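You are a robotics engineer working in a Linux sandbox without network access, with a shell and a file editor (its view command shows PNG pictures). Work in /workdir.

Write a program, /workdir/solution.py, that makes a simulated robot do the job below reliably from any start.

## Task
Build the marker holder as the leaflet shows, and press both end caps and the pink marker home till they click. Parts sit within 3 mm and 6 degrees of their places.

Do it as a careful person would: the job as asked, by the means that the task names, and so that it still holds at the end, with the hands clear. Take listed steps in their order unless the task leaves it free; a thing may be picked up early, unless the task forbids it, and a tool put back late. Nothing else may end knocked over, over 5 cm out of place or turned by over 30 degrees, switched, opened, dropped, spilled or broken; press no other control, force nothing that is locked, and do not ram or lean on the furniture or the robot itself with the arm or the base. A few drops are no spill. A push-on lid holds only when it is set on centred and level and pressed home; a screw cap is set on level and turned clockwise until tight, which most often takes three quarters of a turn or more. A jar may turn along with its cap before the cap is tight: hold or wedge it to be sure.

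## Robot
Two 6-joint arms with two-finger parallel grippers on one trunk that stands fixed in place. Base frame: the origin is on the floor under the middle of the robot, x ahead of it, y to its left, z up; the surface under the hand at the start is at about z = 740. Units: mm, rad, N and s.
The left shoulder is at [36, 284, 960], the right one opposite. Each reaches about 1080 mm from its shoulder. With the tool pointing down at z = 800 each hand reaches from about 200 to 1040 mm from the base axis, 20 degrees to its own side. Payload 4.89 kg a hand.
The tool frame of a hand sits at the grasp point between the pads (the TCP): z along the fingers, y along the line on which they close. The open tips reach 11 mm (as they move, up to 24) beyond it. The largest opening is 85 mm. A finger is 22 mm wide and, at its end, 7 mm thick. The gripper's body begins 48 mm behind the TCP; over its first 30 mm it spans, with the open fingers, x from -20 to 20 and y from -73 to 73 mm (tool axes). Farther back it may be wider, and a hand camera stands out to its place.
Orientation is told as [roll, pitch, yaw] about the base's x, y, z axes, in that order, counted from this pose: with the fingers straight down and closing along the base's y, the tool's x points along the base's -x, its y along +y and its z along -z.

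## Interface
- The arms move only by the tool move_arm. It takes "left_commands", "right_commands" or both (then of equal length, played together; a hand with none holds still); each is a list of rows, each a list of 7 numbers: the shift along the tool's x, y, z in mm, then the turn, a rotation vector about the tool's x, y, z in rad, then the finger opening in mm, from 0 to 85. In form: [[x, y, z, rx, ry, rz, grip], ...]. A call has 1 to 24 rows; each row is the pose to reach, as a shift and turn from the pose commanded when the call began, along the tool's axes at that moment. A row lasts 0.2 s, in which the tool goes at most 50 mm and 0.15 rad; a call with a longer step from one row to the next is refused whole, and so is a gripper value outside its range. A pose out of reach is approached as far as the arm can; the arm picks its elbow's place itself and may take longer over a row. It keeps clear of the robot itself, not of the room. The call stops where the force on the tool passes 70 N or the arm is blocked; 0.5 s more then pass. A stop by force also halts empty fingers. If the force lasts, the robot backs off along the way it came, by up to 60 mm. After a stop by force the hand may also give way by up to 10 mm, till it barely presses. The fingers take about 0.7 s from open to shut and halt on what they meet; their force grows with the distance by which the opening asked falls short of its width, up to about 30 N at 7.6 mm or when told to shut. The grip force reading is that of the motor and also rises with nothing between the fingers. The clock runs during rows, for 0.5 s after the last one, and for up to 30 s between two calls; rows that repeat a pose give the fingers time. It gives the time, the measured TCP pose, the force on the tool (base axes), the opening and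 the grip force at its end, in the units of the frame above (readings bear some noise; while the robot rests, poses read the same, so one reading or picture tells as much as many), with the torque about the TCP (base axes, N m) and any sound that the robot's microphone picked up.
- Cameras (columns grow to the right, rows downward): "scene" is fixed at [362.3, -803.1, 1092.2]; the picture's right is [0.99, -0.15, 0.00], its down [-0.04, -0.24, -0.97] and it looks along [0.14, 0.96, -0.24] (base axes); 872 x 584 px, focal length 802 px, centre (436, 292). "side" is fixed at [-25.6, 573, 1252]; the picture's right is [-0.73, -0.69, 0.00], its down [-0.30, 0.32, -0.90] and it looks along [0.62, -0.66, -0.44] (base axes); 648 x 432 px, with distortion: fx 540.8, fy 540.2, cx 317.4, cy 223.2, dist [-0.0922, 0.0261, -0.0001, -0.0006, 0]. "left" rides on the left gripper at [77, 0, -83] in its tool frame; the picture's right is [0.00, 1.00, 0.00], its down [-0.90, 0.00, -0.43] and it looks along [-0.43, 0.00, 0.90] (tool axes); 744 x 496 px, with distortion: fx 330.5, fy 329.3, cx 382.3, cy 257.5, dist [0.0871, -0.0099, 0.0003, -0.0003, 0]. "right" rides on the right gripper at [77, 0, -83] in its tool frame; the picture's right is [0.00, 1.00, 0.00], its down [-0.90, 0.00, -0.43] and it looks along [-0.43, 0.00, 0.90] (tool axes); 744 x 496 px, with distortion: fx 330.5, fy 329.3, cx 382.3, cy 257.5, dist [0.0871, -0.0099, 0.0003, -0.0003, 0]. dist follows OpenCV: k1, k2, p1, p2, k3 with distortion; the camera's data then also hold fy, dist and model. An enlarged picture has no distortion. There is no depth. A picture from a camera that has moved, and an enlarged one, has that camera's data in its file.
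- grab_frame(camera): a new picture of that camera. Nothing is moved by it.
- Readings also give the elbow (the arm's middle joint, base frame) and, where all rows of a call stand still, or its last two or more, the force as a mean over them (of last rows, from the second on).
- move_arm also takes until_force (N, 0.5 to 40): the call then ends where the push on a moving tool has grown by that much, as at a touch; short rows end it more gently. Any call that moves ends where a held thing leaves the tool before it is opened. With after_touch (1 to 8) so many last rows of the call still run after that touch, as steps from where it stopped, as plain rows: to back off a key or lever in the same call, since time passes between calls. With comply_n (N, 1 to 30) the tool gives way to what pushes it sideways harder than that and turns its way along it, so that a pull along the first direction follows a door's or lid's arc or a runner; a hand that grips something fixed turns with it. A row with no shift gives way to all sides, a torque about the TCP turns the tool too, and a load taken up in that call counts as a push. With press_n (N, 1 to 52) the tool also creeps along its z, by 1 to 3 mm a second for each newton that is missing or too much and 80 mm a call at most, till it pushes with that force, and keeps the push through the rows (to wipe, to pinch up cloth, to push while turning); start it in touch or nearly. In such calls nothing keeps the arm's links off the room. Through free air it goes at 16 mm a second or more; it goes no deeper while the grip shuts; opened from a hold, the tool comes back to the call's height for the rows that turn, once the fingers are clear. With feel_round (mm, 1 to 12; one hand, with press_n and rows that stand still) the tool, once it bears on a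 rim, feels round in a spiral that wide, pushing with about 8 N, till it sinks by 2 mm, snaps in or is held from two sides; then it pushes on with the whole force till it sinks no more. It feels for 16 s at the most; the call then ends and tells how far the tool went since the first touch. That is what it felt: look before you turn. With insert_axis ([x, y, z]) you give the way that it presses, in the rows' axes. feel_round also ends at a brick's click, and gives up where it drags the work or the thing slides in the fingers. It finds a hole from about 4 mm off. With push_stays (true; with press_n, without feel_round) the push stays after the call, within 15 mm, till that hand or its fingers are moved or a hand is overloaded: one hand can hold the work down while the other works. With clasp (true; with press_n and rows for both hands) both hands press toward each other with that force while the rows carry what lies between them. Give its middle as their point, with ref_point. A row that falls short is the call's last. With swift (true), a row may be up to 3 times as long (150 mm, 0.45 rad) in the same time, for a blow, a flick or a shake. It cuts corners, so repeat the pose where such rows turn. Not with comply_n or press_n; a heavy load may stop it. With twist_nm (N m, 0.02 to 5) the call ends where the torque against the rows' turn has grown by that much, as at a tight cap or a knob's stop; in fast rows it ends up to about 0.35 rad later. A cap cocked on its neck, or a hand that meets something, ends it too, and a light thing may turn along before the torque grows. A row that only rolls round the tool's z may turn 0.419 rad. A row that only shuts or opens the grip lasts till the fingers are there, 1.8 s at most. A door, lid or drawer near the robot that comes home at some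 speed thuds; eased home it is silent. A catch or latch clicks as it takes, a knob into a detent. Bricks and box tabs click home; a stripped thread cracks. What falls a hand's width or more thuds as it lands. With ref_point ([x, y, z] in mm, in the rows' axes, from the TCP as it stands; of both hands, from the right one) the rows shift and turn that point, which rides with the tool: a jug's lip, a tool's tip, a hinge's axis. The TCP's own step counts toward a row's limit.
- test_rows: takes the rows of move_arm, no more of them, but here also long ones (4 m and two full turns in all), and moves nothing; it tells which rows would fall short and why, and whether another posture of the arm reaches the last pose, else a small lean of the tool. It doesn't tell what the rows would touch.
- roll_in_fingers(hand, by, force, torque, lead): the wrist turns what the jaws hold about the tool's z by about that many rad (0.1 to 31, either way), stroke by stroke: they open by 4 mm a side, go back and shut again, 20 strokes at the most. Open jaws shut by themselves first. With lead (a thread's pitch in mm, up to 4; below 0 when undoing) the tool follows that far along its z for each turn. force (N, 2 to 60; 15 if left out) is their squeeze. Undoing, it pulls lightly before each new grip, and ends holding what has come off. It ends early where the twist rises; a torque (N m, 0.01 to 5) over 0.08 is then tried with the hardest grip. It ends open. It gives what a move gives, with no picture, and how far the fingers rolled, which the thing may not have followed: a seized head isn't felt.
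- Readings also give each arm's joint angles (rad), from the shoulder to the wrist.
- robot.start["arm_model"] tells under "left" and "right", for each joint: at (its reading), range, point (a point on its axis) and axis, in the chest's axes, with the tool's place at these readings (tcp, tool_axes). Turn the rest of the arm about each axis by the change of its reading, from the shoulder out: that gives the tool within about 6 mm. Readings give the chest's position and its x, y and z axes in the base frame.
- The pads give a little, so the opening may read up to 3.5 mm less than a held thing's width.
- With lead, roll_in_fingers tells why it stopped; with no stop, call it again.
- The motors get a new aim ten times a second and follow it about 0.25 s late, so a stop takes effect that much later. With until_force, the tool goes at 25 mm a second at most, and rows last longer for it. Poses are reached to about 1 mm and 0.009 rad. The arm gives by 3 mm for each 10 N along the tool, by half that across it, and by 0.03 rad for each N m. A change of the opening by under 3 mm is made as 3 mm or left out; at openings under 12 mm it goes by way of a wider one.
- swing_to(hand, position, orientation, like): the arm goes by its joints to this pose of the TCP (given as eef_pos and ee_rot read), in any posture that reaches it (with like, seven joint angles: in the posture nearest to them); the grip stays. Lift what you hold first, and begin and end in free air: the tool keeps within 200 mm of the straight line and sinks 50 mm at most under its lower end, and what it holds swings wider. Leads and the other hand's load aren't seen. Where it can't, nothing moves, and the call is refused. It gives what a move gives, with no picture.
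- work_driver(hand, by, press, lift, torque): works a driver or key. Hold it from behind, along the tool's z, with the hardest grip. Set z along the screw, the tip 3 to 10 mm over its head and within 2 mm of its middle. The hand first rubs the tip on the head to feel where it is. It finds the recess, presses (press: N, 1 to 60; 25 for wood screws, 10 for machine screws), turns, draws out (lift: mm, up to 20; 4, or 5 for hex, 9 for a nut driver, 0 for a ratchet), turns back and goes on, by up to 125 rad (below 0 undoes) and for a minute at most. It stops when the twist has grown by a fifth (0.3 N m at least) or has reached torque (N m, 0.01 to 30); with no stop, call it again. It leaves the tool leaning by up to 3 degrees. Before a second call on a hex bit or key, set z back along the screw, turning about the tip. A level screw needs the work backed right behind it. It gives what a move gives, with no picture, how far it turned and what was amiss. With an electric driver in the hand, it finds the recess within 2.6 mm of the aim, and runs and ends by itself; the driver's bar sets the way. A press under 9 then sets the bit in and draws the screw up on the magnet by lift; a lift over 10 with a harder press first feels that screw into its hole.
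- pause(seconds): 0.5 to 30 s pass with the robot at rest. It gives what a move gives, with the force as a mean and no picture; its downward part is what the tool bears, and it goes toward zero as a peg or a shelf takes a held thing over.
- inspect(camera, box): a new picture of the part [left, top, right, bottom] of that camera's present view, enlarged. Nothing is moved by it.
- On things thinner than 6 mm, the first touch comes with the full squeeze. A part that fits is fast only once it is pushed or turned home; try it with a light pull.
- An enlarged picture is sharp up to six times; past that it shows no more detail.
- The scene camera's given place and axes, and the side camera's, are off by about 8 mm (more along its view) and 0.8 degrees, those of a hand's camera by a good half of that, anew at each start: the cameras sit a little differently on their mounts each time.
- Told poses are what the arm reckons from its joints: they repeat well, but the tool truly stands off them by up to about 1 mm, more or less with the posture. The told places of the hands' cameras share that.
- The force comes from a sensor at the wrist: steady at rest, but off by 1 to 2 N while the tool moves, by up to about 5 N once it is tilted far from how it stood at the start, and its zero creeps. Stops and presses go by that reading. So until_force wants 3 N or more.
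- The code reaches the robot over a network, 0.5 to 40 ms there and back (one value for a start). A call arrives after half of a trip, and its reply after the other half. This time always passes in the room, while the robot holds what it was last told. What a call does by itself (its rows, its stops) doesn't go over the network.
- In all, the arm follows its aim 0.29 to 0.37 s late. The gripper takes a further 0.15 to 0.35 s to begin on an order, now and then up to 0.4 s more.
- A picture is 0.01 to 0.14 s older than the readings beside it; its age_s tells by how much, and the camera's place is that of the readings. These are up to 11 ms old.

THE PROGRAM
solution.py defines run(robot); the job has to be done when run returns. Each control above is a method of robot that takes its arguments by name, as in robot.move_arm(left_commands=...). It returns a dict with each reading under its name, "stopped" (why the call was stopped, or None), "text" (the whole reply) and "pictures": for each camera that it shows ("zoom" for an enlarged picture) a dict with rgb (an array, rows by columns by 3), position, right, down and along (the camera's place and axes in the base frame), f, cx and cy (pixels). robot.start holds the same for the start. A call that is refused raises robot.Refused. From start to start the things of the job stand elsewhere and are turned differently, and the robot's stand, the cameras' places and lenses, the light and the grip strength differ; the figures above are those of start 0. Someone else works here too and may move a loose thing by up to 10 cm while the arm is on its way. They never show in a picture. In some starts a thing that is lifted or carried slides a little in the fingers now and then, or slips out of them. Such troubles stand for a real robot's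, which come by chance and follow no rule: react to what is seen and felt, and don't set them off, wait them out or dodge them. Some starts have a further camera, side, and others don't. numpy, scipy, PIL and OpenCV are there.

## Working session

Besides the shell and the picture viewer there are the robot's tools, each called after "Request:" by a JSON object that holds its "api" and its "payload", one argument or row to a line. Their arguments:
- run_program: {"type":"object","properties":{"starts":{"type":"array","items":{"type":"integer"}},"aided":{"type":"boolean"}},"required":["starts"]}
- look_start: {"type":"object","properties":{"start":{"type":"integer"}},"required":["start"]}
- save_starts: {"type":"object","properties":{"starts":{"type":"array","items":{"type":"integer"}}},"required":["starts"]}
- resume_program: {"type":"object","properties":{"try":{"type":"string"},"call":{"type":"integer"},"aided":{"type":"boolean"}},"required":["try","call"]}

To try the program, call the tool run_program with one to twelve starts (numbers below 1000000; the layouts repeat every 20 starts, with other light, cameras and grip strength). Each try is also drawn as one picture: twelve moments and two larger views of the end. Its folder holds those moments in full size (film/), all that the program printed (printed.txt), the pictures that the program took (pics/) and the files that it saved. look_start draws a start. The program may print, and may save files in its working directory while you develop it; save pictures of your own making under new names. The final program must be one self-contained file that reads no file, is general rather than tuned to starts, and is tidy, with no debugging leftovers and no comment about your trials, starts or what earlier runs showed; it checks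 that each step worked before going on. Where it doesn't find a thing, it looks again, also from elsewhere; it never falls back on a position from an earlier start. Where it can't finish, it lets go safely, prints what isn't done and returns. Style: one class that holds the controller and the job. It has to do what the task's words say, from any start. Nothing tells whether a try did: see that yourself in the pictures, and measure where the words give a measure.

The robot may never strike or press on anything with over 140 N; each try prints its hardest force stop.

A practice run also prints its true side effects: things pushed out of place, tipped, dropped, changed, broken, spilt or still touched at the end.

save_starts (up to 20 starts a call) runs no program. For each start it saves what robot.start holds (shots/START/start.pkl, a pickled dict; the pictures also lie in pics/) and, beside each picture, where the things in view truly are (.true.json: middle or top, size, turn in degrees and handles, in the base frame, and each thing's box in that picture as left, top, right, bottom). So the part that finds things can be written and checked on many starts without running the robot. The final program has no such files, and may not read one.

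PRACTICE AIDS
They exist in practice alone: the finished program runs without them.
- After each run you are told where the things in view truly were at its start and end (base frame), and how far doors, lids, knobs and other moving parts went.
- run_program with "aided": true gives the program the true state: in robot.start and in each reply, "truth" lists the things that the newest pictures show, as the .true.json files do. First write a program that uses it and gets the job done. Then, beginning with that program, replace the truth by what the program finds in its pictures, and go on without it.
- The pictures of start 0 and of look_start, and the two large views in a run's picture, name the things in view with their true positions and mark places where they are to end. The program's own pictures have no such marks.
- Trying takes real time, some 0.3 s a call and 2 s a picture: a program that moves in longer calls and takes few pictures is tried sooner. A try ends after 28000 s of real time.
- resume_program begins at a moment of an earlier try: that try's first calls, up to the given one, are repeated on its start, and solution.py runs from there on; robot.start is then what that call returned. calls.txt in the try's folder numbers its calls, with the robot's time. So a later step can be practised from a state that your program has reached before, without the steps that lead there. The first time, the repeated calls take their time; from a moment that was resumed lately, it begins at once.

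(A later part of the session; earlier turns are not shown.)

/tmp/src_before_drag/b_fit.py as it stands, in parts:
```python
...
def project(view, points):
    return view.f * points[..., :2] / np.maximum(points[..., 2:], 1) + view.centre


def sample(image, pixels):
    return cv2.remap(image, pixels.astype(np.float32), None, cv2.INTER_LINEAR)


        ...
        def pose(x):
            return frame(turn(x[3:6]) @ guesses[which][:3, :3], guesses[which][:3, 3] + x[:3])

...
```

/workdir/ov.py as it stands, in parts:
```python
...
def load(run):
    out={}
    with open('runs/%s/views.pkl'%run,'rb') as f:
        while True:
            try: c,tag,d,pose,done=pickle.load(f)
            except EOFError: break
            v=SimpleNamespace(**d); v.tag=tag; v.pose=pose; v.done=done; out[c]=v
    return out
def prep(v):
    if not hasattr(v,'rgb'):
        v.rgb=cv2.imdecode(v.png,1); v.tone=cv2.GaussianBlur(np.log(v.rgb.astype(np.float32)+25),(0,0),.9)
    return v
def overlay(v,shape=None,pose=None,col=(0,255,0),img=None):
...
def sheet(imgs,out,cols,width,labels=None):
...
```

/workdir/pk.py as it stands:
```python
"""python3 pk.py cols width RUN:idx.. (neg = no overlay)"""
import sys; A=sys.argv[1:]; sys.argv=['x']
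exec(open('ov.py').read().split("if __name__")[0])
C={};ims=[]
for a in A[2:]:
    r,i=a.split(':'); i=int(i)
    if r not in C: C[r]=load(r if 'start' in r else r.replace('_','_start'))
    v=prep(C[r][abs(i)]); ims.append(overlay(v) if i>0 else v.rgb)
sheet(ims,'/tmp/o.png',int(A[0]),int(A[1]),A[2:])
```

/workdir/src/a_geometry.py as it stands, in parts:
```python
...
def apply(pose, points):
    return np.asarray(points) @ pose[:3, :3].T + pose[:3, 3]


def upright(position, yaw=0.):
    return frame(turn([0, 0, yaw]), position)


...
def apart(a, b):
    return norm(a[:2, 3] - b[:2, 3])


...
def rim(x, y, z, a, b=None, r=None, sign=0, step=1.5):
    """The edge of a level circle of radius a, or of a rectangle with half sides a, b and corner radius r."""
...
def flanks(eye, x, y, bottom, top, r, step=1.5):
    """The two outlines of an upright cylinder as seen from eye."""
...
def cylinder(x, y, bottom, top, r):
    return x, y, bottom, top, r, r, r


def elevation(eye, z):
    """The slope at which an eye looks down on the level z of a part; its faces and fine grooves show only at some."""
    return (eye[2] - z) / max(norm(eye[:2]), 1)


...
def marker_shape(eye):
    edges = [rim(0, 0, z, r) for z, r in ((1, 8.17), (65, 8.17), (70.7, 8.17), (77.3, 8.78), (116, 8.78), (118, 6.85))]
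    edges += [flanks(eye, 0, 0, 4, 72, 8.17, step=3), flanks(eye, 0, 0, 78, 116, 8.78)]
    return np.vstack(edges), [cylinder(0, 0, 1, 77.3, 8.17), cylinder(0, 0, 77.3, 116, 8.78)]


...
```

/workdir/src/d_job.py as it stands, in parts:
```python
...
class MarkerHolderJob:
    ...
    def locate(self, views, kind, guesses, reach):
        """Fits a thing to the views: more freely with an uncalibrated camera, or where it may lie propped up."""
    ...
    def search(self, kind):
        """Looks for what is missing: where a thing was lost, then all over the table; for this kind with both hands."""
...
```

Request:
{"api": "run_program", "payload": {
  "starts": [144,131],
  "aided": true
}}

```text
start 144: the program ran to its end; ended at 1467 s after 1335 calls; force stops 0; side effects: none; picture: runs/026_start144/film.png
truly, at the start (base frame, mm): holder base middle [755.0, 117.0, 806.0], turned -84.0 degrees; coil spring middle [935.0, -99.0, 758.0], turned -85.0 degrees; coil spring middle [818.0, 224.0, 758.0], turned 101.0 degrees; blue carriage middle [755.0, -45.0, 752.0], turned -159.0 degrees; red bridge middle [863.0, -137.0, 745.0], turned -33.0 degrees; end cap middle [921.0, 221.0, 747.0], turned 70.0 degrees; end cap middle [896.0, -225.0, 747.0], turned -62.0 degrees; pink marker middle [868.0, 148.0, 808.0], turned -90.0 degrees; brown mailer left inner wall middle [744.0, -408.0, 741.0], turned to -0.0 degrees (shut 90.0, open 0.0); brown mailer left wall top middle [744.0, -438.0, 741.0], turned to -0.0 degrees (shut 90.0, open 0.0); brown mailer left front ear middle [671.0, -482.0, 741.0], turned to -0.0 degrees (shut 90.0, open 0.0); brown mailer left outer wall middle [744.0, -470.0, 741.0], turned to -0.0 degrees (shut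 90.0, open 0.0); brown mailer left back ear middle [817.0, -481.0, 741.0], turned to 0.0 degrees (shut 90.0, open 0.0); sensor amplifier middle [898.0, -385.0, 748.0], turned -10.0 degrees; brown mailer front wall middle [670.0, -580.0, 741.0], turned to 0.0 degrees (shut 90.0, open 0.0); brown mailer middle [744.0, -580.0, 741.0], turned -90.0 degrees
truly, at the end (base frame, mm): holder base middle [755.0, 117.0, 806.0], turned -84.0 degrees; coil spring middle [752.0, 146.0, 792.0], turned -119.0 degrees; coil spring middle [759.0, 87.0, 792.0], turned 160.0 degrees; blue carriage middle [755.0, 117.0, 822.0], turned 96.0 degrees; red bridge middle [756.0, 117.0, 857.0], turned 96.0 degrees; end cap middle [759.0, 87.0, 870.0], turned 55.0 degrees; end cap middle [752.0, 147.0, 870.0], turned -33.0 degrees; pink marker middle [866.0, 168.0, 808.0], turned -83.0 degrees; brown mailer left front ear middle [671.0, -482.0, 741.0], turned to -0.0 degrees (shut 90.0, open 0.0)
truly, parts that move: brown mailer left inner wall turns from 90 (shut) to 0 (open) degrees: -0 at the start, -0 to -0 on the way, -0 at the end; brown mailer left wall top turns from 90 (shut) to 0 (open) degrees: -0 at the start, -0 to -0 on the way, -0 at the end; brown mailer left front ear turns from 90 (shut) to 0 (open) degrees: -0 at the start, -0 to -0 on the way, -0 at the end; brown mailer left outer wall turns from 90 (shut) to 0 (open) degrees: -0 at the start, -0 to -0 on the way, -0 at the end; brown mailer left back ear turns from 90 (shut) to 0 (open) degrees: 0 at the start, 0 to 0 on the way, 0 at the end; brown mailer front wall turns from 90 (shut) to 0 (open) degrees: 0 at the start, 0 to 0 on the way, 0 at the end; brown mailer left lid wing turns from 90 (shut) to 0 (open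) degrees: 0 at the start, 0 to 0 on the way, 0 at the end; brown mailer tuck flap turns from 90 (shut) to 0 (open) degrees: -0 at the start, -0 to -0 on the way, -0 at the end
Not done: marker not fitted

start 131: the program ran to its end; ended at 351 s after 363 calls; force stops 0; side effects: none; picture: runs/026_start131/film.png
truly, at the start (base frame, mm): holder base middle [310.0, 30.0, 806.0], turned 128.0 degrees; coil spring middle [282.0, 138.0, 758.0], turned -10.0 degrees; coil spring middle [296.0, 185.0, 758.0], turned -88.0 degrees; blue carriage middle [625.0, 270.0, 752.0], turned -29.0 degrees; red bridge middle [446.0, -164.0, 745.0], turned -53.0 degrees; end cap middle [490.0, -50.0, 747.0], turned 92.0 degrees; end cap middle [355.0, -151.0, 747.0], turned 15.0 degrees; pink marker middle [471.0, 155.0, 808.0], turned -84.0 degrees; peg board middle [466.0, 204.0, 757.0], turned -84.0 degrees; sensor amplifier middle [498.0, -385.0, 748.0], turned -10.0 degrees; holder leaflet middle [726.0, -28.0, 873.0], turned -81.0 degrees; scrap tray middle [468.0, 450.0, 754.0], turned -90.0 degrees; brown mailer left inner wall middle [344.0, -408.0, 741.0], turned to -0.0 degrees (shut 90.0, open 0.0); brown mailer left lid wing middle [493.0, -486.0, 741.0], turned to 0.0 degrees (shut 90.0, open 0.0); brown mailer left wall top middle [344.0, -439.0, 741.0], turned to -0.0 degrees (shut 90.0, open 0.0); brown mailer left back ear middle [417.0, -482.0, 741.0], turned to 0.0 degrees (shut 90.0, open 0.0)
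truly, at the end (base frame, mm): holder base middle [319.0, -60.0, 806.0], turned 129.0 degrees; coil spring middle [338.0, -83.0, 792.0], turned -77.0 degrees; coil spring middle [300.0, -37.0, 792.0], turned -105.0 degrees; blue carriage middle [319.0, -60.0, 822.0], turned -51.0 degrees; red bridge middle [319.0, -60.0, 857.0], turned -51.0 degrees; end cap middle [300.0, -37.0, 870.0], turned 92.0 degrees; end cap middle [338.0, -83.0, 870.0], turned 45.0 degrees; pink marker middle [319.0, -60.0, 874.0], turned -84.0 degrees; pinion middle [348.0, 510.0, 755.0], turned -90.0 degrees; brown mailer left back ear middle [417.0, -482.0, 741.0], turned to 0.0 degrees (shut 90.0, open 0.0); brown mailer left outer wall middle [344.0, -470.0, 741.0], turned to -0.0 degrees (shut 90.0, open 0.0); brown mailer middle [344.0, -580.0, 741.0], turned -90.0 degrees; brown mailer back wall middle [419.0, -580.0, 741.0], turned to -0.0 degrees (shut 90.0, open 0.0); scrap tray middle [468.0, 450.0, 754.0], turned -90.0 degrees; brown mailer left wall top middle [344.0, -439.0, 741.0], turned to -0.0 degrees (shut 90.0, open 0.0); gripper body middle [437.0, 650.0, 770.0], turned -90.0 degrees
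truly, parts that move: brown mailer left inner wall turns from 90 (shut) to 0 (open) degrees: -0 at the start, -0 to -0 on the way, -0 at the end; brown mailer left lid wing turns from 90 (shut) to 0 (open) degrees: 0 at the start, 0 to 0 on the way, 0 at the end; brown mailer left wall top turns from 90 (shut) to 0 (open) degrees: -0 at the start, -0 to -0 on the way, -0 at the end; brown mailer left back ear turns from 90 (shut) to 0 (open) degrees: 0 at the start, 0 to 0 on the way, 0 at the end; brown mailer left outer wall turns from 90 (shut) to 0 (open) degrees: -0 at the start, -0 to -0 on the way, -0 at the end; brown mailer back wall turns from 90 (shut) to 0 (open) degrees: -0 at the start, -0 to -0 on the way, -0 at the end; brown mailer left front ear turns from 90 (shut) to 0 (open) degrees: -0 at the start, -0 to -0 on the way, -0 at the end
The marker holder is built.
```

```bash
cd /workdir && grep -E "press|FAIL" runs/026_start131/log.txt | cut -c1-150; echo; grep -E "press|plan|FAIL|rearr|drag" runs/026_start144/log.txt | cut -c1-150 | head -40; n=$(grep -n "plan marker" runs/026_start144/log.txt | head -1 | cut -d: -f1); sed -n "$((n-6)),$((n+24))p" runs/026_start144/log.txt | cut -c1-200
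```

```text
87 FAIL the holder is not where it was [369.97 -8.67 944.] 
249 skipped press heard: snap 
275 skipped press  
290 press heard: snap 10.2 
328 skipped press  
344 press heard: snap 17.6 

138 plan spring left 0.12 0.0 0.79 4.12 
184 plan spring right 0.48 0.0 -0.26 4.51 
236 plan carriage left 0 0.37 -1.47 1.24 
280 plan bridge right 0.12 -0.57 1.68 3.64 
321 plan cap left 0.12 0.26 0.0 2.38 
344 skipped press  
359 press heard: snap 8.8 
366 plan cap right 0.24 0.0 0.52 2.81 
390 skipped press  
405 press heard: snap 7.7 
421 FAIL the marker is not where it was [827.51 147.99 944.79] 
438 FAIL the marker is not where it was [864.71 186.22 885.16] 
464 drag marker left [861.7 150.99 868.29] -0.0 0.25 [50. 0. 0.] 1.4 
476 dragged [49.08 0.81 24.26] [0.3, -0.5, 1.9] 
493 FAIL the marker is not where it was [699.99 125.01 885.54] 
516 FAIL the marker is not where it was [880.83 192.9 884.87] 
540 FAIL the marker is not where it was [891.01 179.54 885.17] 
561 drag marker left [855.17 150.39 876.36] -0.0 0.25 [50. 0. 0.] 1.24 
573 dragged [49.54 0.49 15.21] [0.3, -0.3, 2.9] 
591 FAIL the marker is not where it was [703.02 124.74 884.58] 
614 FAIL the marker is not where it was [876.27 192.25 886.03] 
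639 FAIL the marker is not where it was [702.71 124.02 885.06] 
662 FAIL the marker is not where it was [876.8 191.94 884.74] 
685 FAIL the marker is not where it was [885.61 179.91 884.87] 
707 FAIL the marker is not where it was [884.87 179.72 884.82] 
739 FAIL the marker is not where it was [901.21 277.92 885.27] 
771 FAIL the marker is not where it was [906.66 179.05 870.87] 
803 FAIL the marker is not where it was [902.71 278.93 884.45] 
823 drag marker left [857.33 151.35 875.85] -0.0 -0.0 [-46.19 19.13 0.] 0.9 
836 dragged [-45.37 18.52 16.36] [-0.7, -1.7, 4.2] 
861 FAIL the marker is not where it was [909.54 188.26 870.65] 
896 FAIL the marker is not where it was [907.55 287.13 885.43] 
930 FAIL the marker is not where it was [910.34 184.42 871.67] 
964 FAIL the marker is not where it was [905.78 287.14 885.23] 
1017 drag marker left [856.15 152.99 869.28] -0.0 0.25 [50. 0. 0.] 1.18 
1029 dragged [49.87 -0.17 22.59] [0.1, -0.8, 2.4] 
1074 drag marker left [855.41 155.41 871.11] -0.0 -0.0 [-46.19 19.13 0.] 0.72 
1087 dragged [-46.25 19.46 20.79] [-0.9, -1.0, 4.2] 
1112 FAIL the marker is not where it was [908.01 190.83 870.01] 
1137 FAIL the marker is not where it was [885.89 191.7 885.13] sed: invalid option -- '6'
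Usage: sed [OPTION]... {script-only-if-no-other-script} [input-file]...

  -n, --quiet, --silent
                 suppress automatic printing of pattern space
      --debug
                 annotate program execution
  -e script, --expression=script
                 add the script to the commands to be executed
  -f script-file, --file=script-file
                 add the contents of script-file to the commands to be executed
  --follow-symlinks
                 follow symlinks when processing in place
  -i[SUFFIX], --in-place[=SUFFIX]
                 edit files in place (makes backup if SUFFIX supplied)
  -l N, --line-length=N
                 specify the desired line-wrap length for the 'l' command
  --posix
                 disable all GNU extensions.
  -E, -r, --regexp-extended
                 use extended regular expressions in the script
                 (for portability use POSIX -E).
  -s, --separate
                 consider files as separate rather than as a single,
                 continuous long stream.
      --sandbox
                 operate in sandbox mode (disable e/r/w commands).
  -u, --unbuffered
                 load minimal amounts of data from the input files and flush
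                 the output buffers more often
  -z, --null-data
                 separate lines by NUL characters
      --help     display this help and exit
      --version  output version information and exit

If no -e, --expression, -f, or --file option is given, then the first
non-option argument is taken as the sed script to interpret.  All
remaining arguments are names of input files; if no input files are
specified, then the standard input is read.

GNU sed home page: <https://www.gnu.org/software/sed/>.
General help using GNU software: <https://www.gnu.org/gethelp/>.
```

```bash
cd /workdir && grep -n -E "marker|scan|patch|calibrate" runs/026_start144/log.txt | head -34 | cut -c1-210; grep -n -E "marker" runs/024_start124/log.txt | head -8 | cut -c1-210
```

```text
2:8 scan ['holder', 'carriage', 'bridge', 'marker', 'cap', 'spring'] [330.87 189.94 1059.81] #2
4:13 scan ['holder', 'carriage', 'bridge', 'marker', 'cap', 'spring'] [330.65 -150.43 1059.79] #4
6:17 scan ['holder', 'carriage', 'bridge', 'marker', 'cap', 'spring'] [529.52 -150.26 1060.36] #6
8:21 scan ['holder', 'carriage', 'bridge', 'marker', 'cap', 'spring'] [529.83 189.51 1060.28] #8
11:28 scan ['carriage', 'bridge', 'marker', 'cap', 'spring'] [729.38 189.45 1059.96] #11
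14:36 scan ['carriage', 'bridge', 'marker', 'cap', 'spring'] [690.65 -114.88 1060.22] #14
20:56 calibrate left [754.56 117.4 739.05 -1.47] [-0.99 5.17 -4.95] [1.02 2.49 5.94] 0.15 [0.62 0.64 0.7 0.65 0.7] 
21:61 scan ['carriage', 'bridge', 'marker', 'cap', 'spring'] [329.58 171.21 1059.88] #20
28:65 scan ['carriage', 'bridge', 'marker', 'cap', 'spring'] [329.14 -170.13 1060.46] #27
35:68 scan ['carriage', 'bridge', 'marker', 'cap', 'spring'] [529.34 -170.56 1059.7] #34
42:72 scan ['carriage', 'marker', 'cap', 'spring'] [529.71 170.31 1060.37] #41
45:72 recognise marker [881.62 149.14 740.] up 1.0 [0.25 0.38] dark True TRUE-mine [-14. -1. 9.] tilt 0 #44
48:76 scan ['carriage', 'spring'] [730.4 170.81 1059.91] #47
51:76 rejected marker [875.4 148.32 739.98] up 1.0 [0.34 0.34] dark True TRUE-mine [-7. -0. 9.] tilt 0 #50
56:80 scan ['carriage', 'spring'] [689.58 -134.64 1060.39] #55
59:80 recognise marker [872.29 155.9 739.99] up 1.0 [0.37 0.39] dark True TRUE-mine [-4. -8. 9.] tilt 0 #58
71:108 calibrate right [755.72 115.63 740.1 -1.47] [1.7 -0.75 -7.17] [3.47 -0.97 -1.43] 0.15 [0.84 0.86 0.86 0.85 0.87] 
72:113 scan ['carriage', 'spring'] [330.4 -169.79 1060.84] #70
78:117 scan ['spring'] [330.31 170.1 1059.55] #76
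85:121 scan ['spring'] [529.8 170.37 1059.31] #83
87:121 recognise marker [869.55 147.26 749.02] up 1.0 [0.51 0.43] dark True TRUE-mine [-2. 1. -0.] tilt 0 #85
92:125 scan ['spring'] [529.06 -170.22 1059.57] #90
97:128 scan [] [729.78 -169.67 1060.08] #95
98:128 recognise marker [868.24 147.72 748.96] up 1.0 [0.52 0.37] dark True TRUE-mine [-0. 0. 0.] tilt 0 #96
105:132 scan [] [689.4 134.99 1060.44] #103
106:132 recognise marker [868.66 147.08 748.99] up 1.0 [0.61 0.42] dark True TRUE-mine [-1. 1. 0.] tilt 0 #104
190:419 first marker #160
191:421 rejected marker [866.81 149.08 748.87] up 1.0 [0.33 0.05] dark False TRUE-mine [1. -1. 0.] tilt 0 #161
192:421 patch None TRUE-mine [-1. 1. 0.] tilt 0 #162
193:421 FAIL the marker is not where it was [827.51 147.99 944.79] 
194:429 scan ['marker'] [809.74 147.17 1033.8] #163
195:429 recognise marker [872.23 149.39 739.98] up 1.0 [0.37 0.18 0.44 0.19] dark True TRUE-mine [-4. -1. 9.] tilt 0 #164
196:436 first marker #165
197:438 rejected marker [805.76 130.05 748.79] up 0.0 [0.02 0.07 0.02 0.07] dark False TRUE-mine [5. 6. 59.] tilt 0 #166
2:9 scan ['holder', 'carriage', 'bridge', 'marker', 'cap', 'spring'] [329.93 189.63 1059.37] #2
5:18 scan ['carriage', 'bridge', 'marker', 'cap', 'spring'] [329.65 -149.83 1060.13] #5
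7:22 scan ['carriage', 'bridge', 'marker', 'cap', 'spring'] [529.81 -150.09 1059.93] #7
9:26 scan ['carriage', 'bridge', 'marker', 'cap', 'spring'] [529.55 189.78 1060.06] #9
12:34 scan ['carriage', 'bridge', 'marker', 'cap', 'spring'] [730.05 189.47 1059.72] #12
14:39 scan ['carriage', 'bridge', 'marker', 'cap', 'spring'] [689.83 -114.86 1060.44] #14
21:64 scan ['carriage', 'bridge', 'marker', 'cap', 'spring'] [329.84 171.09 1060.77] #20
31:69 scan ['carriage', 'bridge', 'marker', 'cap', 'spring'] [328.87 -170.35 1060.75] #30
```

```bash
cd /workdir && python3 pk.py 3 480 026_144:-160 026_144:161 026_144:-162 026_144:104 026_144:-165 026_144:166
```

```text
(no output)
```

View /tmp/o.png

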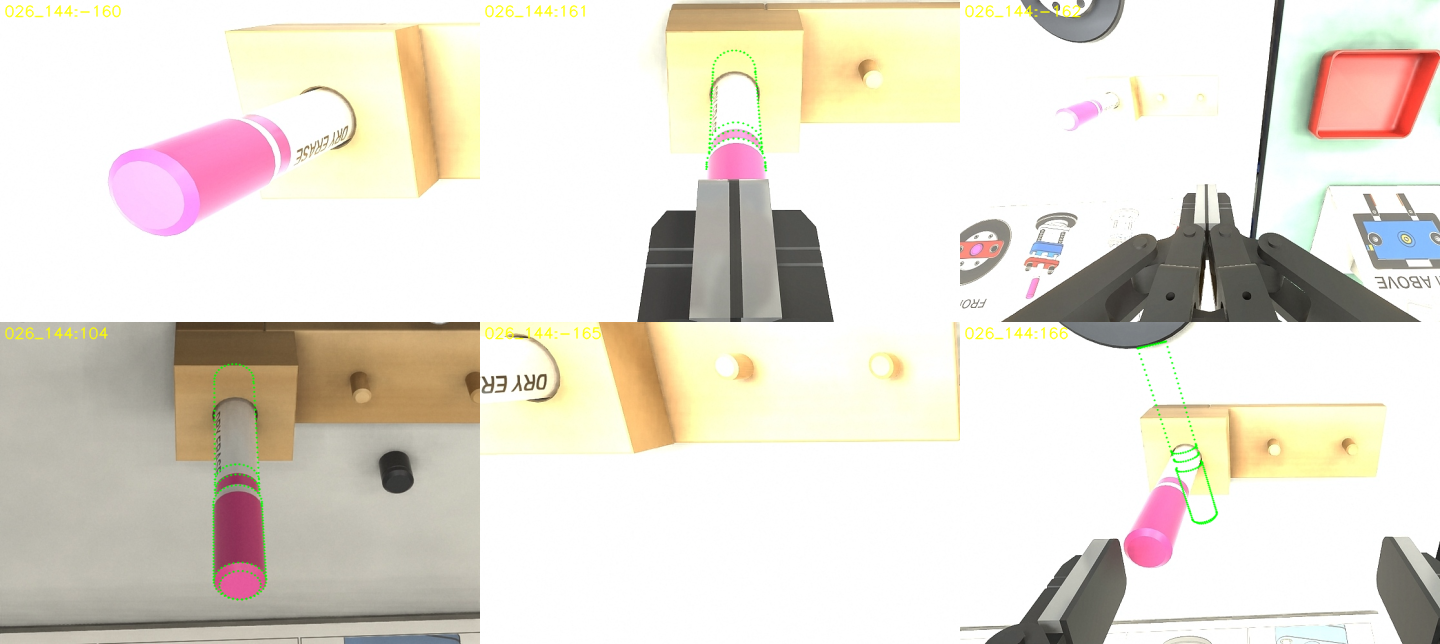

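```bash
cd /workdir && cat pk.py | head -30; python3 - <<'E'
import pickle,glob,numpy as np,cv2
out=[]
for s in range(40):
    d=pickle.load(open(f'/workdir/shots/{s}/start.pkl','rb'))
    for h in('left','right'):
        g=d['pictures'][h]['rgb'].min(2)
        out.append((int(np.percentile(g,80)),round(float((g>=253).mean()),2),s,h[0]))
out.sort(); print(out[:6]); print(out[-14:])
import os
res=[]
for f in sorted(glob.glob('/workdir/runs/0*/views.pkl')):
    with open(f,'rb') as fh:
        try:
            c,a,d,p,done=pickle.load(fh)
        except Exception: continue
    if 'png' in d:
        g=cv2.imdecode(d['png'],1).min(2); res.append((round(float((g>=250).mean()),2),int(np.percentile(g,80)),f.split('/')[-2]))
print(sorted(res)[-10:])
E
```

```text
"""python3 pk.py cols width RUN:idx.. (neg = no overlay)"""
import sys; A=sys.argv[1:]; sys.argv=['x']
exec(open('ov.py').read().split("if __name__")[0])
C={};ims=[]
for a in A[2:]:
    r,i=a.split(':'); i=int(i)
    if r not in C: C[r]=load(r if 'start' in r else r.replace('_','_start'))
    v=prep(C[r][abs(i)]); ims.append(overlay(v) if i>0 else v.rgb)
sheet(ims,'/tmp/o.png',int(A[0]),int(A[1]),A[2:])
[(134, 0.0, 21, 'r'), (136, 0.0, 13, 'r'), (136, 0.0, 24, 'l'), (137, 0.0, 18, 'l'), (137, 0.0, 34, 'r'), (139, 0.0, 3, 'r')]
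[(195, 0.0, 12, 'r'), (195, 0.0, 26, 'r'), (196, 0.01, 15, 'l'), (199, 0.0, 12, 'l'), (201, 0.0, 38, 'l'), (202, 0.0, 37, 'r'), (205, 0.0, 30, 'l'), (207, 0.0, 36, 'r'), (209, 0.0, 9, 'l'), (211, 0.0, 16, 'l'), (214, 0.0, 31, 'l'), (220, 0.0, 6, 'l'), (226, 0.0, 4, 'r'), (233, 0.05, 9, 'r')]
[(0.0, 190, '020_start126'), (0.0, 193, '024_start201'), (0.0, 194, '017_start100'), (0.0, 194, '018_start100'), (0.0, 195, '013_start3'), (0.0, 202, '011_start4'), (0.0, 202, '012_start4'), (0.0, 202, '015_start107'), (0.01, 227, '025_start127'), (0.13, 151, '026_start144')]
```

```bash
cd /workdir && cat ov.py | head -30; python3 - <<'E'
import pickle,numpy as np,cv2
with open('/workdir/runs/026_start144/views.pkl','rb') as fh:
    L=[]
    while True:
        try: c,a,d,p,done=pickle.load(fh)
        except EOFError: break
        g=cv2.imdecode(d['png'],1).min(2)
        if a[0] in('scan','stereo') and c<170: L.append((c,round(float((g>=250).mean()),2),int(np.percentile(g,70))))
print(L)
E
python3 pk.py 3 480 026_144:-2 026_144:-8 026_144:-11 026_144:-41 026_144:-47 026_144:-55
```

```text
"""python3 ov.py RUN out cols width idx... : overlays of logged views"""
import sys,pickle,cv2,numpy as np
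src=open('src/a_geometry.py').read()+open('src/b_fit.py').read()
exec(src)
def load(run):
    out={}
    with open('runs/%s/views.pkl'%run,'rb') as f:
        while True:
            try: c,tag,d,pose,done=pickle.load(f)
            except EOFError: break
            v=SimpleNamespace(**d); v.tag=tag; v.pose=pose; v.done=done; out[c]=v
    return out
def prep(v):
    if not hasattr(v,'rgb'):
        v.rgb=cv2.imdecode(v.png,1); v.tone=cv2.GaussianBlur(np.log(v.rgb.astype(np.float32)+25),(0,0),.9)
    return v
def overlay(v,shape=None,pose=None,col=(0,255,0),img=None):
    prep(v)
    if img is None: img=np.ascontiguousarray(v.rgb.copy())
    pose=v.pose if pose is None else pose
    if pose is None: return img
    if shape is None: shape=assembly_shape(v.done) if v.tag[1]=='holder' else PARTS[v.tag[1]].shape
    P=inv(v.camera)@pose
    e=visible_edges(v,shape,P)
    for p in project(v,apply(P,e[:,:3])): cv2.circle(img,(int(p[0]*8),int(p[1]*8)),8,col,-1,cv2.LINE_AA,3)
    return img
def sheet(imgs,out,cols,width,labels=None):
    ims=[]
    for i,im in enumerate(imgs):
        im=cv2.resize(im,(width,int(width*im.shape[0]/im.shape[1])),interpolation=cv2.INTER_AREA)
[(1, 0.13, 135), (2, 0.12, 125), (3, 0.13, 119), (4, 0.14, 125), (5, 0.37, 254), (6, 0.33, 253), (7, 0.34, 254), (8, 0.34, 254), (10, 0.56, 255), (11, 0.59, 255), (13, 0.64, 255), (14, 0.65, 255), (20, 0.13, 133), (27, 0.14, 128), (34, 0.37, 254), (41, 0.35, 254), (47, 0.56, 255), (55, 0.65, 255), (70, 0.0, 57), (76, 0.03, 64), (83, 0.0, 145), (90, 0.0, 190), (95, 0.0, 181), (103, 0.0, 176), (163, 0.58, 255), (168, 0.53, 255)]
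```

View /tmp/o.png

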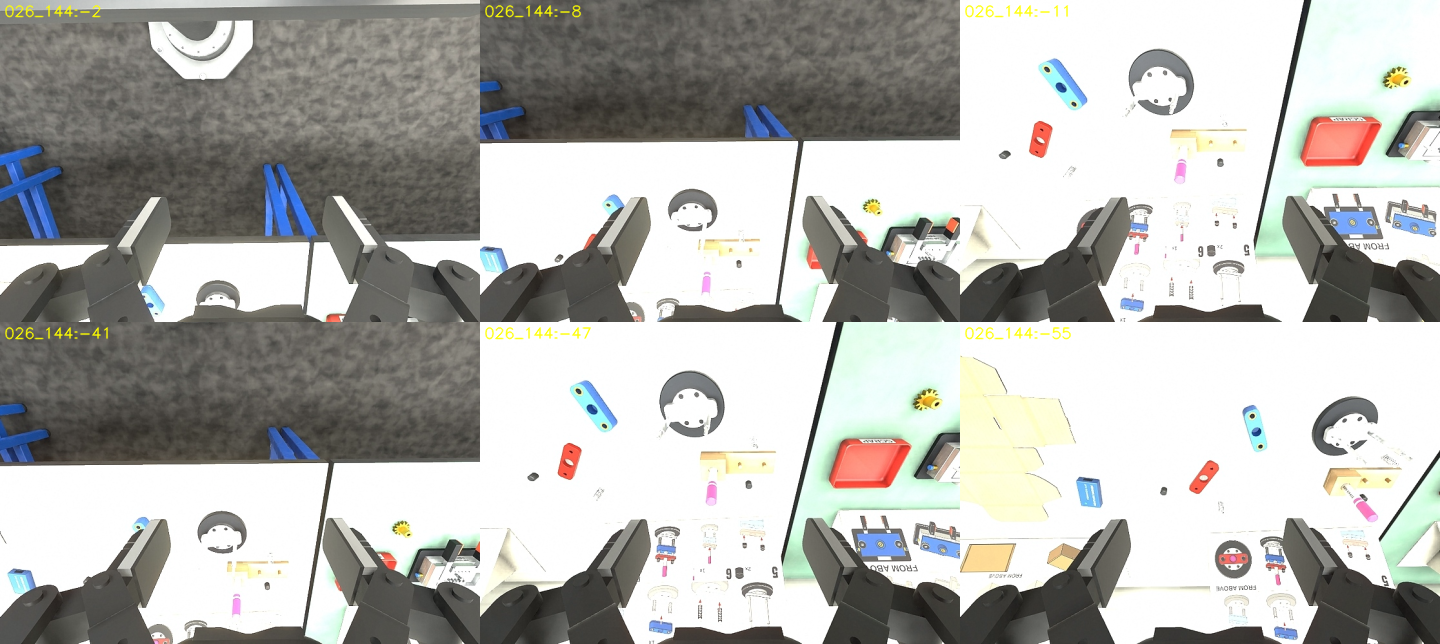

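```bash
cd /workdir && cat > /tmp/t1.py <<'E'
import sys; sys.argv=['x']
exec(open('ov.py').read().split("if __name__")[0])
import re
def trimmed(eye):
    e,s=marker_shape(eye); return e[e[:,2]>27],s
def trimmed2(eye):
    e,s=marker_shape(eye); return np.vstack([e[e[:,2]>27],rim(0,0,25,8.17)]),s
for run in ['026_start144','024_start124','024_start200','024_start201','024_start203','024_start206','026_start131']:
    V=load(run); row=[]
    true=None
    for l in open(f'runs/{run}/log.txt'):
        if re.search(r'measure marker',l): true=V[int(l.split('#')[-1])].pose
    if run=='026_start144': true=upright((868,148,749))
    for c,v in V.items():
        if v.tag[1]=='marker' and v.tag[0] in('recognise','rejected','measure','first') and c<170:
            prep(v); out=[]
            for sh in (marker_shape,trimmed,trimmed2):
                r=[]
                for z in (749,740):
                    # guess along the ray through the patch
                    cam=v.camera[:3,3]; p=true[:3,3]+[0,0,98]; q=cam+(p-cam)*(z+98-cam[2])/(p[2]-cam[2])
                    m,P=locate([v],sh,[upright(q-[0,0,98]+[2,2,0])],12); r.append(m)
                out.append('%.2f/%.2f'%tuple(r))
            print(run,c,v.tag[0][:4],int(apart(v.camera,true)),out)
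E
python3 /tmp/t1.py
```

```text
026_start144 44 reco 413 ['0.26/0.37', '0.32/0.39', '0.26/0.39']
026_start144 50 reje 229 ['0.24/0.34', '0.36/0.35', '0.39/0.33']
026_start144 58 reco 391 ['0.34/0.37', '0.35/0.43', '0.37/0.42']
026_start144 85 reco 419 ['0.49/0.44', '0.55/0.47', '0.54/0.46']
026_start144 96 reco 393 ['0.52/0.38', '0.60/0.43', '0.58/0.40']
026_start144 104 reco 275 ['0.61/0.43', '0.67/0.46', '0.65/0.44']
026_start144 160 firs 113 ['0.30/0.33', '0.36/0.34', '0.41/0.34']
026_start144 161 reje 114 ['0.47/0.40', '0.54/0.46', '0.49/0.46']
026_start144 164 reco 132 ['0.35/0.42', '0.36/0.43', '0.43/0.40']
026_start144 165 firs 147 ['0.08/0.11', '0.07/0.09', '0.16/0.11']
026_start144 166 reje 86 ['0.42/0.41', '0.44/0.45', '0.41/0.42']
026_start144 169 reco 101 ['0.37/0.48', '0.42/0.50', '0.44/0.48']Traceback (most recent call last):
  File "/tmp/t1.py", line 15, in <module>
    if v.tag[1]=='marker' and v.tag[0] in('recognise','rejected','measure','first') and c<170:
       ^^^^^^^^^^^^^^^^^^
ValueError: The truth value of an array with more than one element is ambiguous. Use a.any() or a.all()
```

```bash
cd /workdir && cat > /tmp/t2.py <<'E'
import sys; sys.argv=['x']
exec(open('ov.py').read().split("if __name__")[0])
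V=load('026_start144'); ims=[]
for c in (160,50):
    v=prep(V[c])
    for z in (749,):
        m,P=locate([v],marker_shape,[upright((868,148,z))],12); print(c,m,P[:3,3])
        m2,P2=locate([v],marker_shape,[upright((868,148,z))],12,4); print(c,m2,P2[:3,3])
        m2,P2=locate([v],marker_shape,[upright((868,148,z))],12,4,.05); print(c,m2,P2[:3,3],P2[:3,2])
        ims.append(overlay(v,marker_shape,P))
sheet(ims,'/tmp/o.png',2,744)
E
python3 /tmp/t2.py; grep -h "measure marker" runs/02[346]*/log.txt | awk '{print $(NF-1)}' | tr '\n' ' '
```

```text
160 0.30453163 [868.05401748 146.80861609 748.99372844]
160 0.33167008 [868.43655142 145.71761778 744.75933242]
160 0.4113494 [869.96081862 140.65526984 747.68913949] [-0.02097537  0.0637732   0.99774396]
50 0.23819989 [870.32604893 148.69551978 748.99429136]
50 0.24720567 [870.71958293 148.67948282 748.41798327]
50 0.30693543 [878.35561412 148.41929399 752.52912413] [-0.11479798  0.00784187  0.99335791]
0.73 0.68 0.68 0.7 0.7 0.61 0.69 0.69 0.69 0.75 0.7 0.71 0.72 0.72 0.72 0.71 0.71 0.71 0.69 0.7 0.7 
```

View /tmp/o.png

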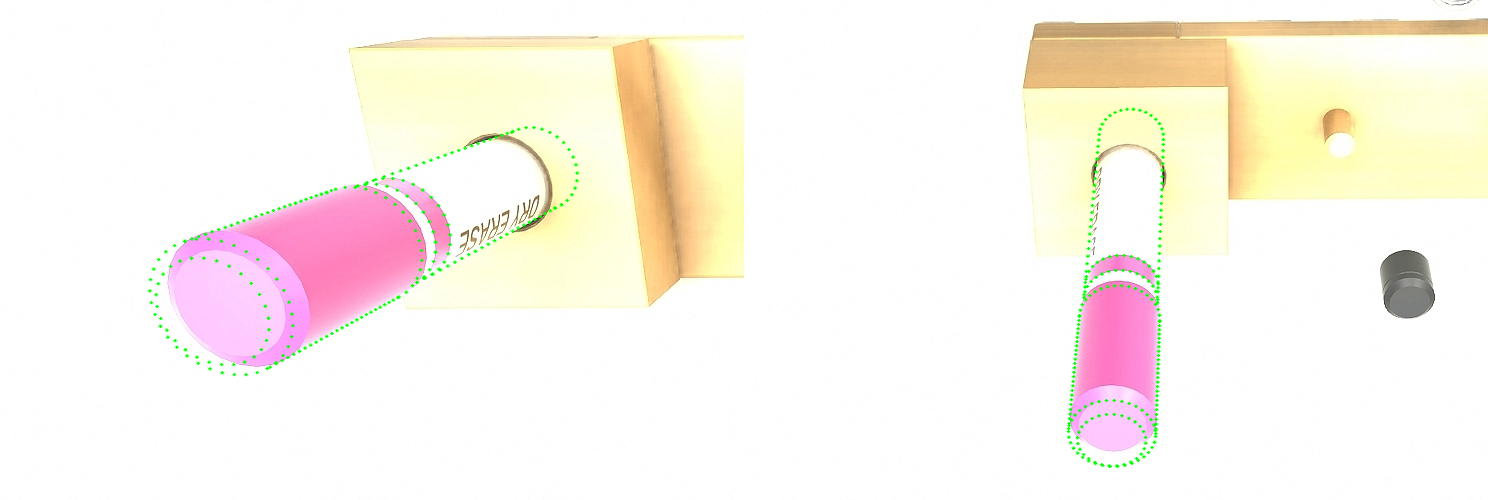

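```bash
cd /workdir && cat > /tmp/t2.py <<'E'
import sys; sys.argv=['x']
exec(open('ov.py').read().split("if __name__")[0])
V=load('026_start144'); ims=[]
for c in (160,50,164,104):
    v=prep(V[c]); cam=v.camera[:3,3]; p=np.array([868,148,749+98.]); best=[]
    for z in range(728,764,3):
        q=cam+(p-cam)*(z+98-cam[2])/(p[2]-cam[2])
        m,P=locate([v],marker_shape,[upright(q-[0,0,98])],8); best.append((m,z,P))
    print(c,cam.round(),v.f,' '.join('%d:%.2f'%(z,m) for m,z,_ in best)); m,z,P=max(best,key=lambda b:b[0]); print('   ',P[:3,3].round(1))
    ims.append(overlay(v,marker_shape,P))
sheet(ims[:2],'/tmp/o.png',2,744)
E
python3 /tmp/t2.py; grep -E "measure|in hand|calibrate" runs/026_start144/log.txt | head -50 | cut -c1-150 | sed -n '1,6p;13,24p'
```

```text
160 [ 826.  253. 1034.] 1329.7 728:0.32 731:0.31 734:0.32 737:0.31 740:0.33 743:0.32 746:0.37 749:0.30 752:0.30 755:0.25 758:0.24 761:0.23
    [867.7 147.5 746. ]
50 [ 639.  169. 1133.] 1752.3 728:0.27 731:0.31 734:0.34 737:0.36 740:0.34 743:0.32 746:0.32 749:0.24 752:0.28 755:0.20 758:0.19 761:0.19
    [877.5 148.1 737. ]
164 [ 735.  147. 1123.] 930.2 728:0.40 731:0.43 734:0.48 737:0.44 740:0.42 743:0.44 746:0.40 749:0.35 752:0.31 755:0.27 758:0.28 761:0.28
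    [874.7 149.5 734. ]
104 [ 593.  136. 1131.] 1752.3 728:0.39 731:0.40 734:0.40 737:0.38 740:0.43 743:0.58 746:0.58 749:0.61 752:0.62 755:0.41 758:0.36 761:0.32
    [865.6 146.9 751.9]
41 measure holder [754.42 117.35 732.06] [0.3 0.58 -0.49] 0.51 #15
45 measure holder [753.22 119.43 732.52] [-1.2 2.07 0.46] 0.58 #16
49 measure holder [750.86 117.38 733.12] [-2.36 -2.05 0.6] 0.68 #17
52 measure holder [753.6 115.19 732.45] [2.75 -2.19 -0.68] 0.55 #18
56 measure holder [752.58 116.81 732.4] [-1.03 1.62 -0.04] 0.56 #19
56 calibrate left [754.56 117.4 739.05 -1.47] [-0.99 5.17 -4.95] [1.02 2.49 5.94] 0.15 [0.62 0.64 0.7 0.65 0.7] 
144 measure spring [816.17 223.16 739.99] [-2.44 0.17 -0.02] 0.47 #106
146 measure spring [816.76 224.73 739.95] [0.59 1.57 -0.04] 0.42 #107
149 measure spring [816.7 224.61 739.88] [-0.07 -0.12 -0.07] 0.42 #108
151 in hand spring [0. 0.04 1.3] [0.02 -0.01 -0.] [0.6] 12.5 TRUE-mine [-1.4 -0.8 -1.3] tilt 1 #109
156 in hand spring [-0. -0.16 0.28] [-0. -0.02 0.] [0.49] 12.5 TRUE-mine [-0.1 -1. -2.1] tilt 0 #110
156 measure holder [754.35 117.32 739.56] [-1.36 1.69 -0.53] 0.56 #111
158 in hand spring [-0. -0.07 0.05] [-0.02 -0.01 0.] [0.56] 12.5 TRUE-mine [0.2 -1.3 -1.8] tilt 1 #112
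178 measure holder [754.4 117.36 739.28] [0.04 0.04 -0.28] 0.54 #113
190 measure spring [934.26 -100.61 740.03] [-0.12 -0.33 0.01] 0.82 #115
192 measure spring [934.68 -100.31 740.08] [0.42 0.3 0.05] 0.8 #116
194 measure spring [934.75 -100.28 740.16] [0.07 0.03 0.08] 0.72 #117
196 in hand spring [-0. 0.05 -0.03] [-0.02 -0.04 0.01] [0.78] 12.7 TRUE-mine [-0.1 1.4 0.3] tilt 1 #118
```

View /tmp/o.png

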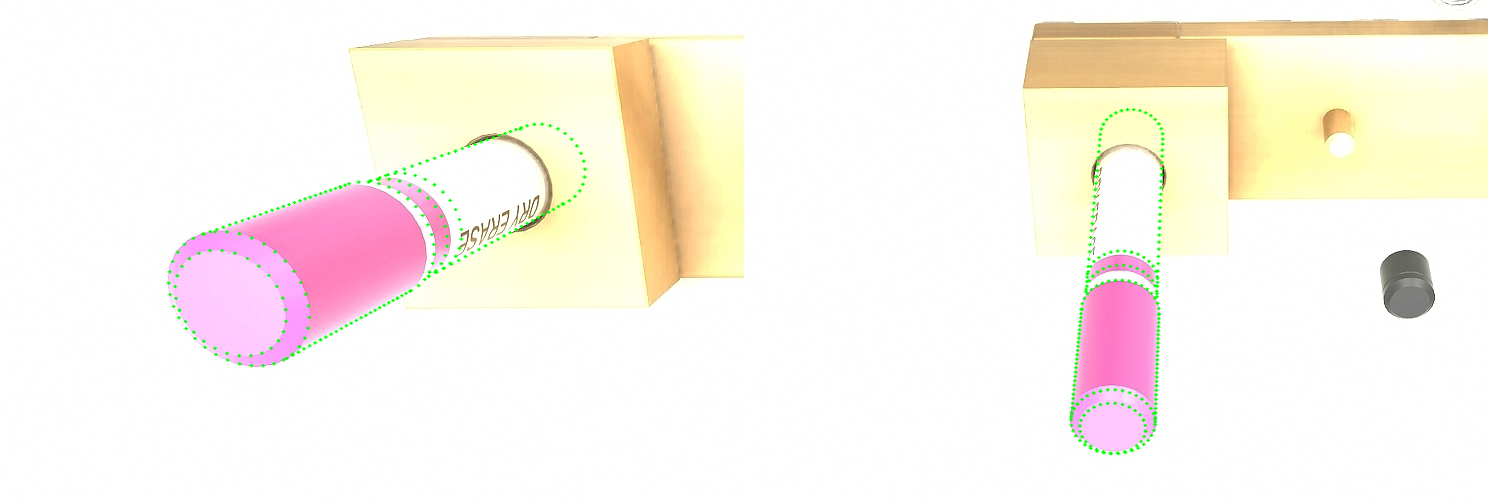

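```bash
cd /workdir && cat > /tmp/t2.py <<'E'
import sys; sys.argv=['x']
exec(open('ov.py').read().split("if __name__")[0])
V=load('026_start144'); W=load('024_start124'); ims=[]
v=prep(V[104]); ims.append(overlay(v,marker_shape,v.pose)[:,200:560])
c=[c for c,w in W.items() if isinstance(w.tag[1],str) and w.tag==('recognise','marker')]
for k in c[-2:]:
    w=prep(W[k]); ims.append(overlay(w)[:,200:560]); print(k,w.camera[:3,3].round(),w.pose[:3,3].round(1))
v=prep(V[50]); ims.append(overlay(v,marker_shape,upright((868,148,749)))[:,200:560])
sheet(ims,'/tmp/o.png',4,400)
E
python3 /tmp/t2.py; grep "marker \[" runs/024_start124/log.txt | cut -c1-120
```

```text
53 [ 636.  174. 1127.] [866.6 148.3 749. ]
124 [ 747.  152. 1027.] [866.7 148.6 749. ]
77 recognise marker [877.51 147.86 740.] up 1.0 [0.44 0.44] dark True  #43
80 recognise marker [866.6 148.3 748.98] up 1.0 [0.65 0.5] dark True  #53
382 recognise marker [866.66 148.57 748.99] up 1.0 [0.68 0.05] dark True  #124
384 measure marker [866.74 148.22 748.93] [0.08 -0.35 -0.06] 0.7 #126
386 measure marker [866.48 148.36 748.79] [-0.25 0.14 -0.14] 0.7 #127
389 measure marker [866.64 148.41 748.67] [0.16 0.04 -0.11] 0.61 #128
392 in hand marker [0.14 -0.03 0.19] [-0.61 5.51 0.22] [0.63] 17.6  #129
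396 in hand marker [-0.27 -0.01 0.07] [-0.67 -7.21 0.22] [0.6] 17.6  #130
399 in hand marker [0.06 0.02 0.08] [-1.14 3.81 0.38] [0.69] 17.6  #132
420 sits marker [0.13 0. 0.46] [0.79] #134
```

View /tmp/o.png

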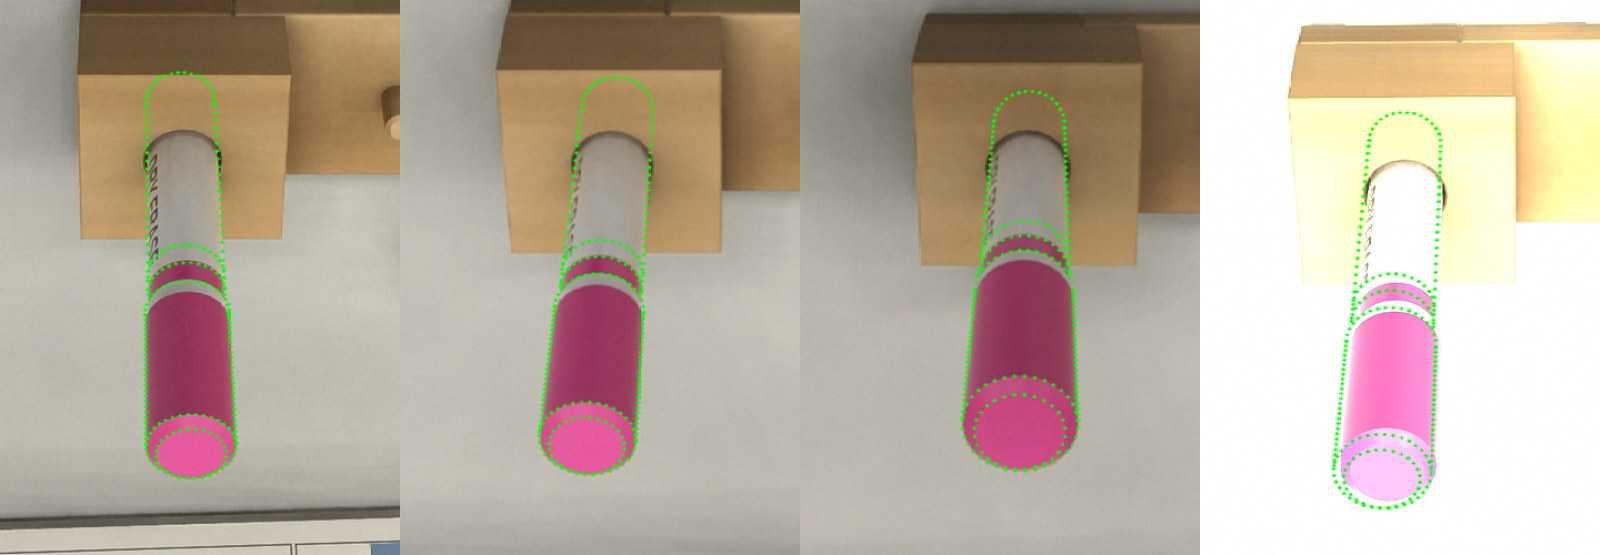

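```bash
cd /workdir && cat > /tmp/t3.py <<'E'
import sys; sys.argv=['x']
exec(open('ov.py').read().split("if __name__")[0])
def top(eye):
    return np.vstack([rim(0,0,116,8.78),rim(0,0,118,6.85),flanks(eye,0,0,84,116,8.78),flanks(eye,0,0,30,68,8.17,step=3)]),[cylinder(0,0,1,81,8.17),cylinder(0,0,81,116,8.78)]
for run in ['024_start124','024_start200','024_start201','024_start206','024_start122']:
    V=load(run)
    for c,v in V.items():
        if isinstance(v.tag[1],str) and v.tag[1]=='marker' and v.tag[0] in('measure','in hand'):
            prep(v); C=inv(v.camera)
            P=v.pose; eye=inv(C@P)[:3,3]
            az=np.arctan2(eye[1],eye[0]); a=az+np.linspace(-.6,.6,15); zs=np.arange(-4,100,.1); out=[]
            pts=np.stack([8.3*np.cos(a)[None]+0*zs[:,None],8.3*np.sin(a)[None]+0*zs[:,None],zs[:,None]+0*a[None]],-1)
            t=sample(v.tone,project(v,apply(C@P,pts))).mean(1); g=norm(t[4:]-t[:-4],axis=1); z=zs[2:-2]
            pk=[(round(z[i],1),round(float(g[i]),2)) for i in range(8,len(g)-8) if g[i]==g[i-8:i+9].max() and g[i]>.1]
            print(run[-3:],v.tag[0],round(elevation(eye,75),2),[(float(a),b) for a,b in pk])
E
python3 /tmp/t3.py | cut -c1-200
```

```text
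124 measure 1.76 [(23.4, 0.29), (25.1, 0.15), (70.4, 0.31), (76.3, 0.3), (79.7, 0.34)]
124 measure 1.72 [(23.0, 0.18), (25.7, 0.12), (70.4, 0.22), (76.2, 0.22), (79.7, 0.28)]
124 measure 1.22 [(23.2, 0.13), (26.0, 0.11), (70.1, 0.27), (76.0, 0.29), (79.9, 0.34)]
124 in hand 1.22 [(24.2, 0.11), (70.4, 0.27), (76.3, 0.27), (80.1, 0.34)]
124 in hand 1.24 [(1.3, 0.13), (5.5, 0.15), (69.9, 0.24), (75.8, 0.25), (79.7, 0.33)]
124 in hand 1.23 [(1.3, 0.17), (6.4, 0.16), (70.1, 0.24), (76.0, 0.25), (79.9, 0.34)]
200 measure 1.97 [(23.0, 0.25), (26.2, 0.16), (70.3, 0.21), (76.3, 0.18), (79.5, 0.26)]
200 measure 2.14 [(22.4, 0.18), (26.0, 0.13), (70.4, 0.18), (76.3, 0.17), (79.5, 0.21)]
200 measure 1.55 [(22.9, 0.15), (26.1, 0.11), (70.2, 0.2), (76.2, 0.19), (79.7, 0.26)]
200 in hand 1.54 [(24.2, 0.11), (27.4, 0.1), (70.7, 0.19), (76.5, 0.18), (80.0, 0.25)]
200 in hand 1.56 [(1.6, 0.16), (5.5, 0.13), (70.2, 0.2), (76.1, 0.2), (79.6, 0.25)]
200 in hand 1.55 [(1.3, 0.2), (6.5, 0.13), (70.3, 0.18), (76.2, 0.17), (79.8, 0.24)]
201 measure 2.02 [(22.8, 0.27), (26.4, 0.18), (44.9, 0.13), (49.3, 0.14), (50.3, 0.11), (53.0, 0.11), (57.5, 0.11), (58.6, 0.11), (63.0, 0.16), (70.3, 0.29), (76.3, 0.26), (79.4, 0.33)]
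201 measure 2.04 [(23.0, 0.18), (26.8, 0.13), (70.5, 0.23), (76.5, 0.22), (79.6, 0.27)]
201 measure 1.47 [(23.1, 0.16), (26.5, 0.12), (70.3, 0.26), (76.3, 0.25), (79.8, 0.32)]
201 in hand 1.48 [(23.5, 0.14), (27.1, 0.11), (70.5, 0.24), (76.4, 0.23), (79.9, 0.3)]
201 in hand 1.5 [(1.7, 0.16), (6.3, 0.15), (70.2, 0.26), (76.3, 0.26), (79.8, 0.33)]
201 in hand 1.5 [(1.3, 0.17), (6.6, 0.17), (70.3, 0.24), (76.3, 0.23), (79.8, 0.32)]
206 measure 1.94 [(22.7, 0.23), (26.1, 0.16), (70.1, 0.24), (76.2, 0.22), (79.4, 0.29)]
206 measure 2.12 [(22.3, 0.19), (26.3, 0.12), (70.2, 0.14), (76.2, 0.11), (79.2, 0.18)]
206 measure 1.55 [(22.8, 0.18), (26.2, 0.12), (70.2, 0.16), (76.1, 0.14), (79.6, 0.22)]
206 in hand 1.54 [(23.7, 0.16), (27.0, 0.1), (70.3, 0.16), (76.3, 0.13), (79.7, 0.22)]
206 in hand 1.56 [(1.4, 0.22), (5.6, 0.13), (69.8, 0.18), (75.9, 0.16), (79.4, 0.26)]
206 in hand 1.55 [(1.5, 0.17), (6.5, 0.14), (70.0, 0.17), (76.1, 0.14), (79.6, 0.26)]
122 measure 2.14 [(22.8, 0.23), (26.3, 0.17), (70.3, 0.23), (76.3, 0.21), (79.4, 0.28)]
122 measure 2.3 [(22.1, 0.19), (25.5, 0.14), (70.3, 0.19), (76.1, 0.17), (79.2, 0.22)]
122 measure 1.74 [(22.8, 0.16), (26.1, 0.12), (70.4, 0.21), (76.3, 0.21), (79.7, 0.27)]
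122 in hand 1.73 [(23.5, 0.16), (26.7, 0.12), (70.5, 0.2), (76.4, 0.19), (79.8, 0.26)]
122 in hand 1.75 [(1.6, 0.13), (5.7, 0.12), (70.1, 0.22), (76.0, 0.21), (79.5, 0.26)]
122 in hand 1.74 [(1.5, 0.19), (6.5, 0.14), (70.4, 0.18), (76.2, 0.18), (79.7, 0.25)]
```

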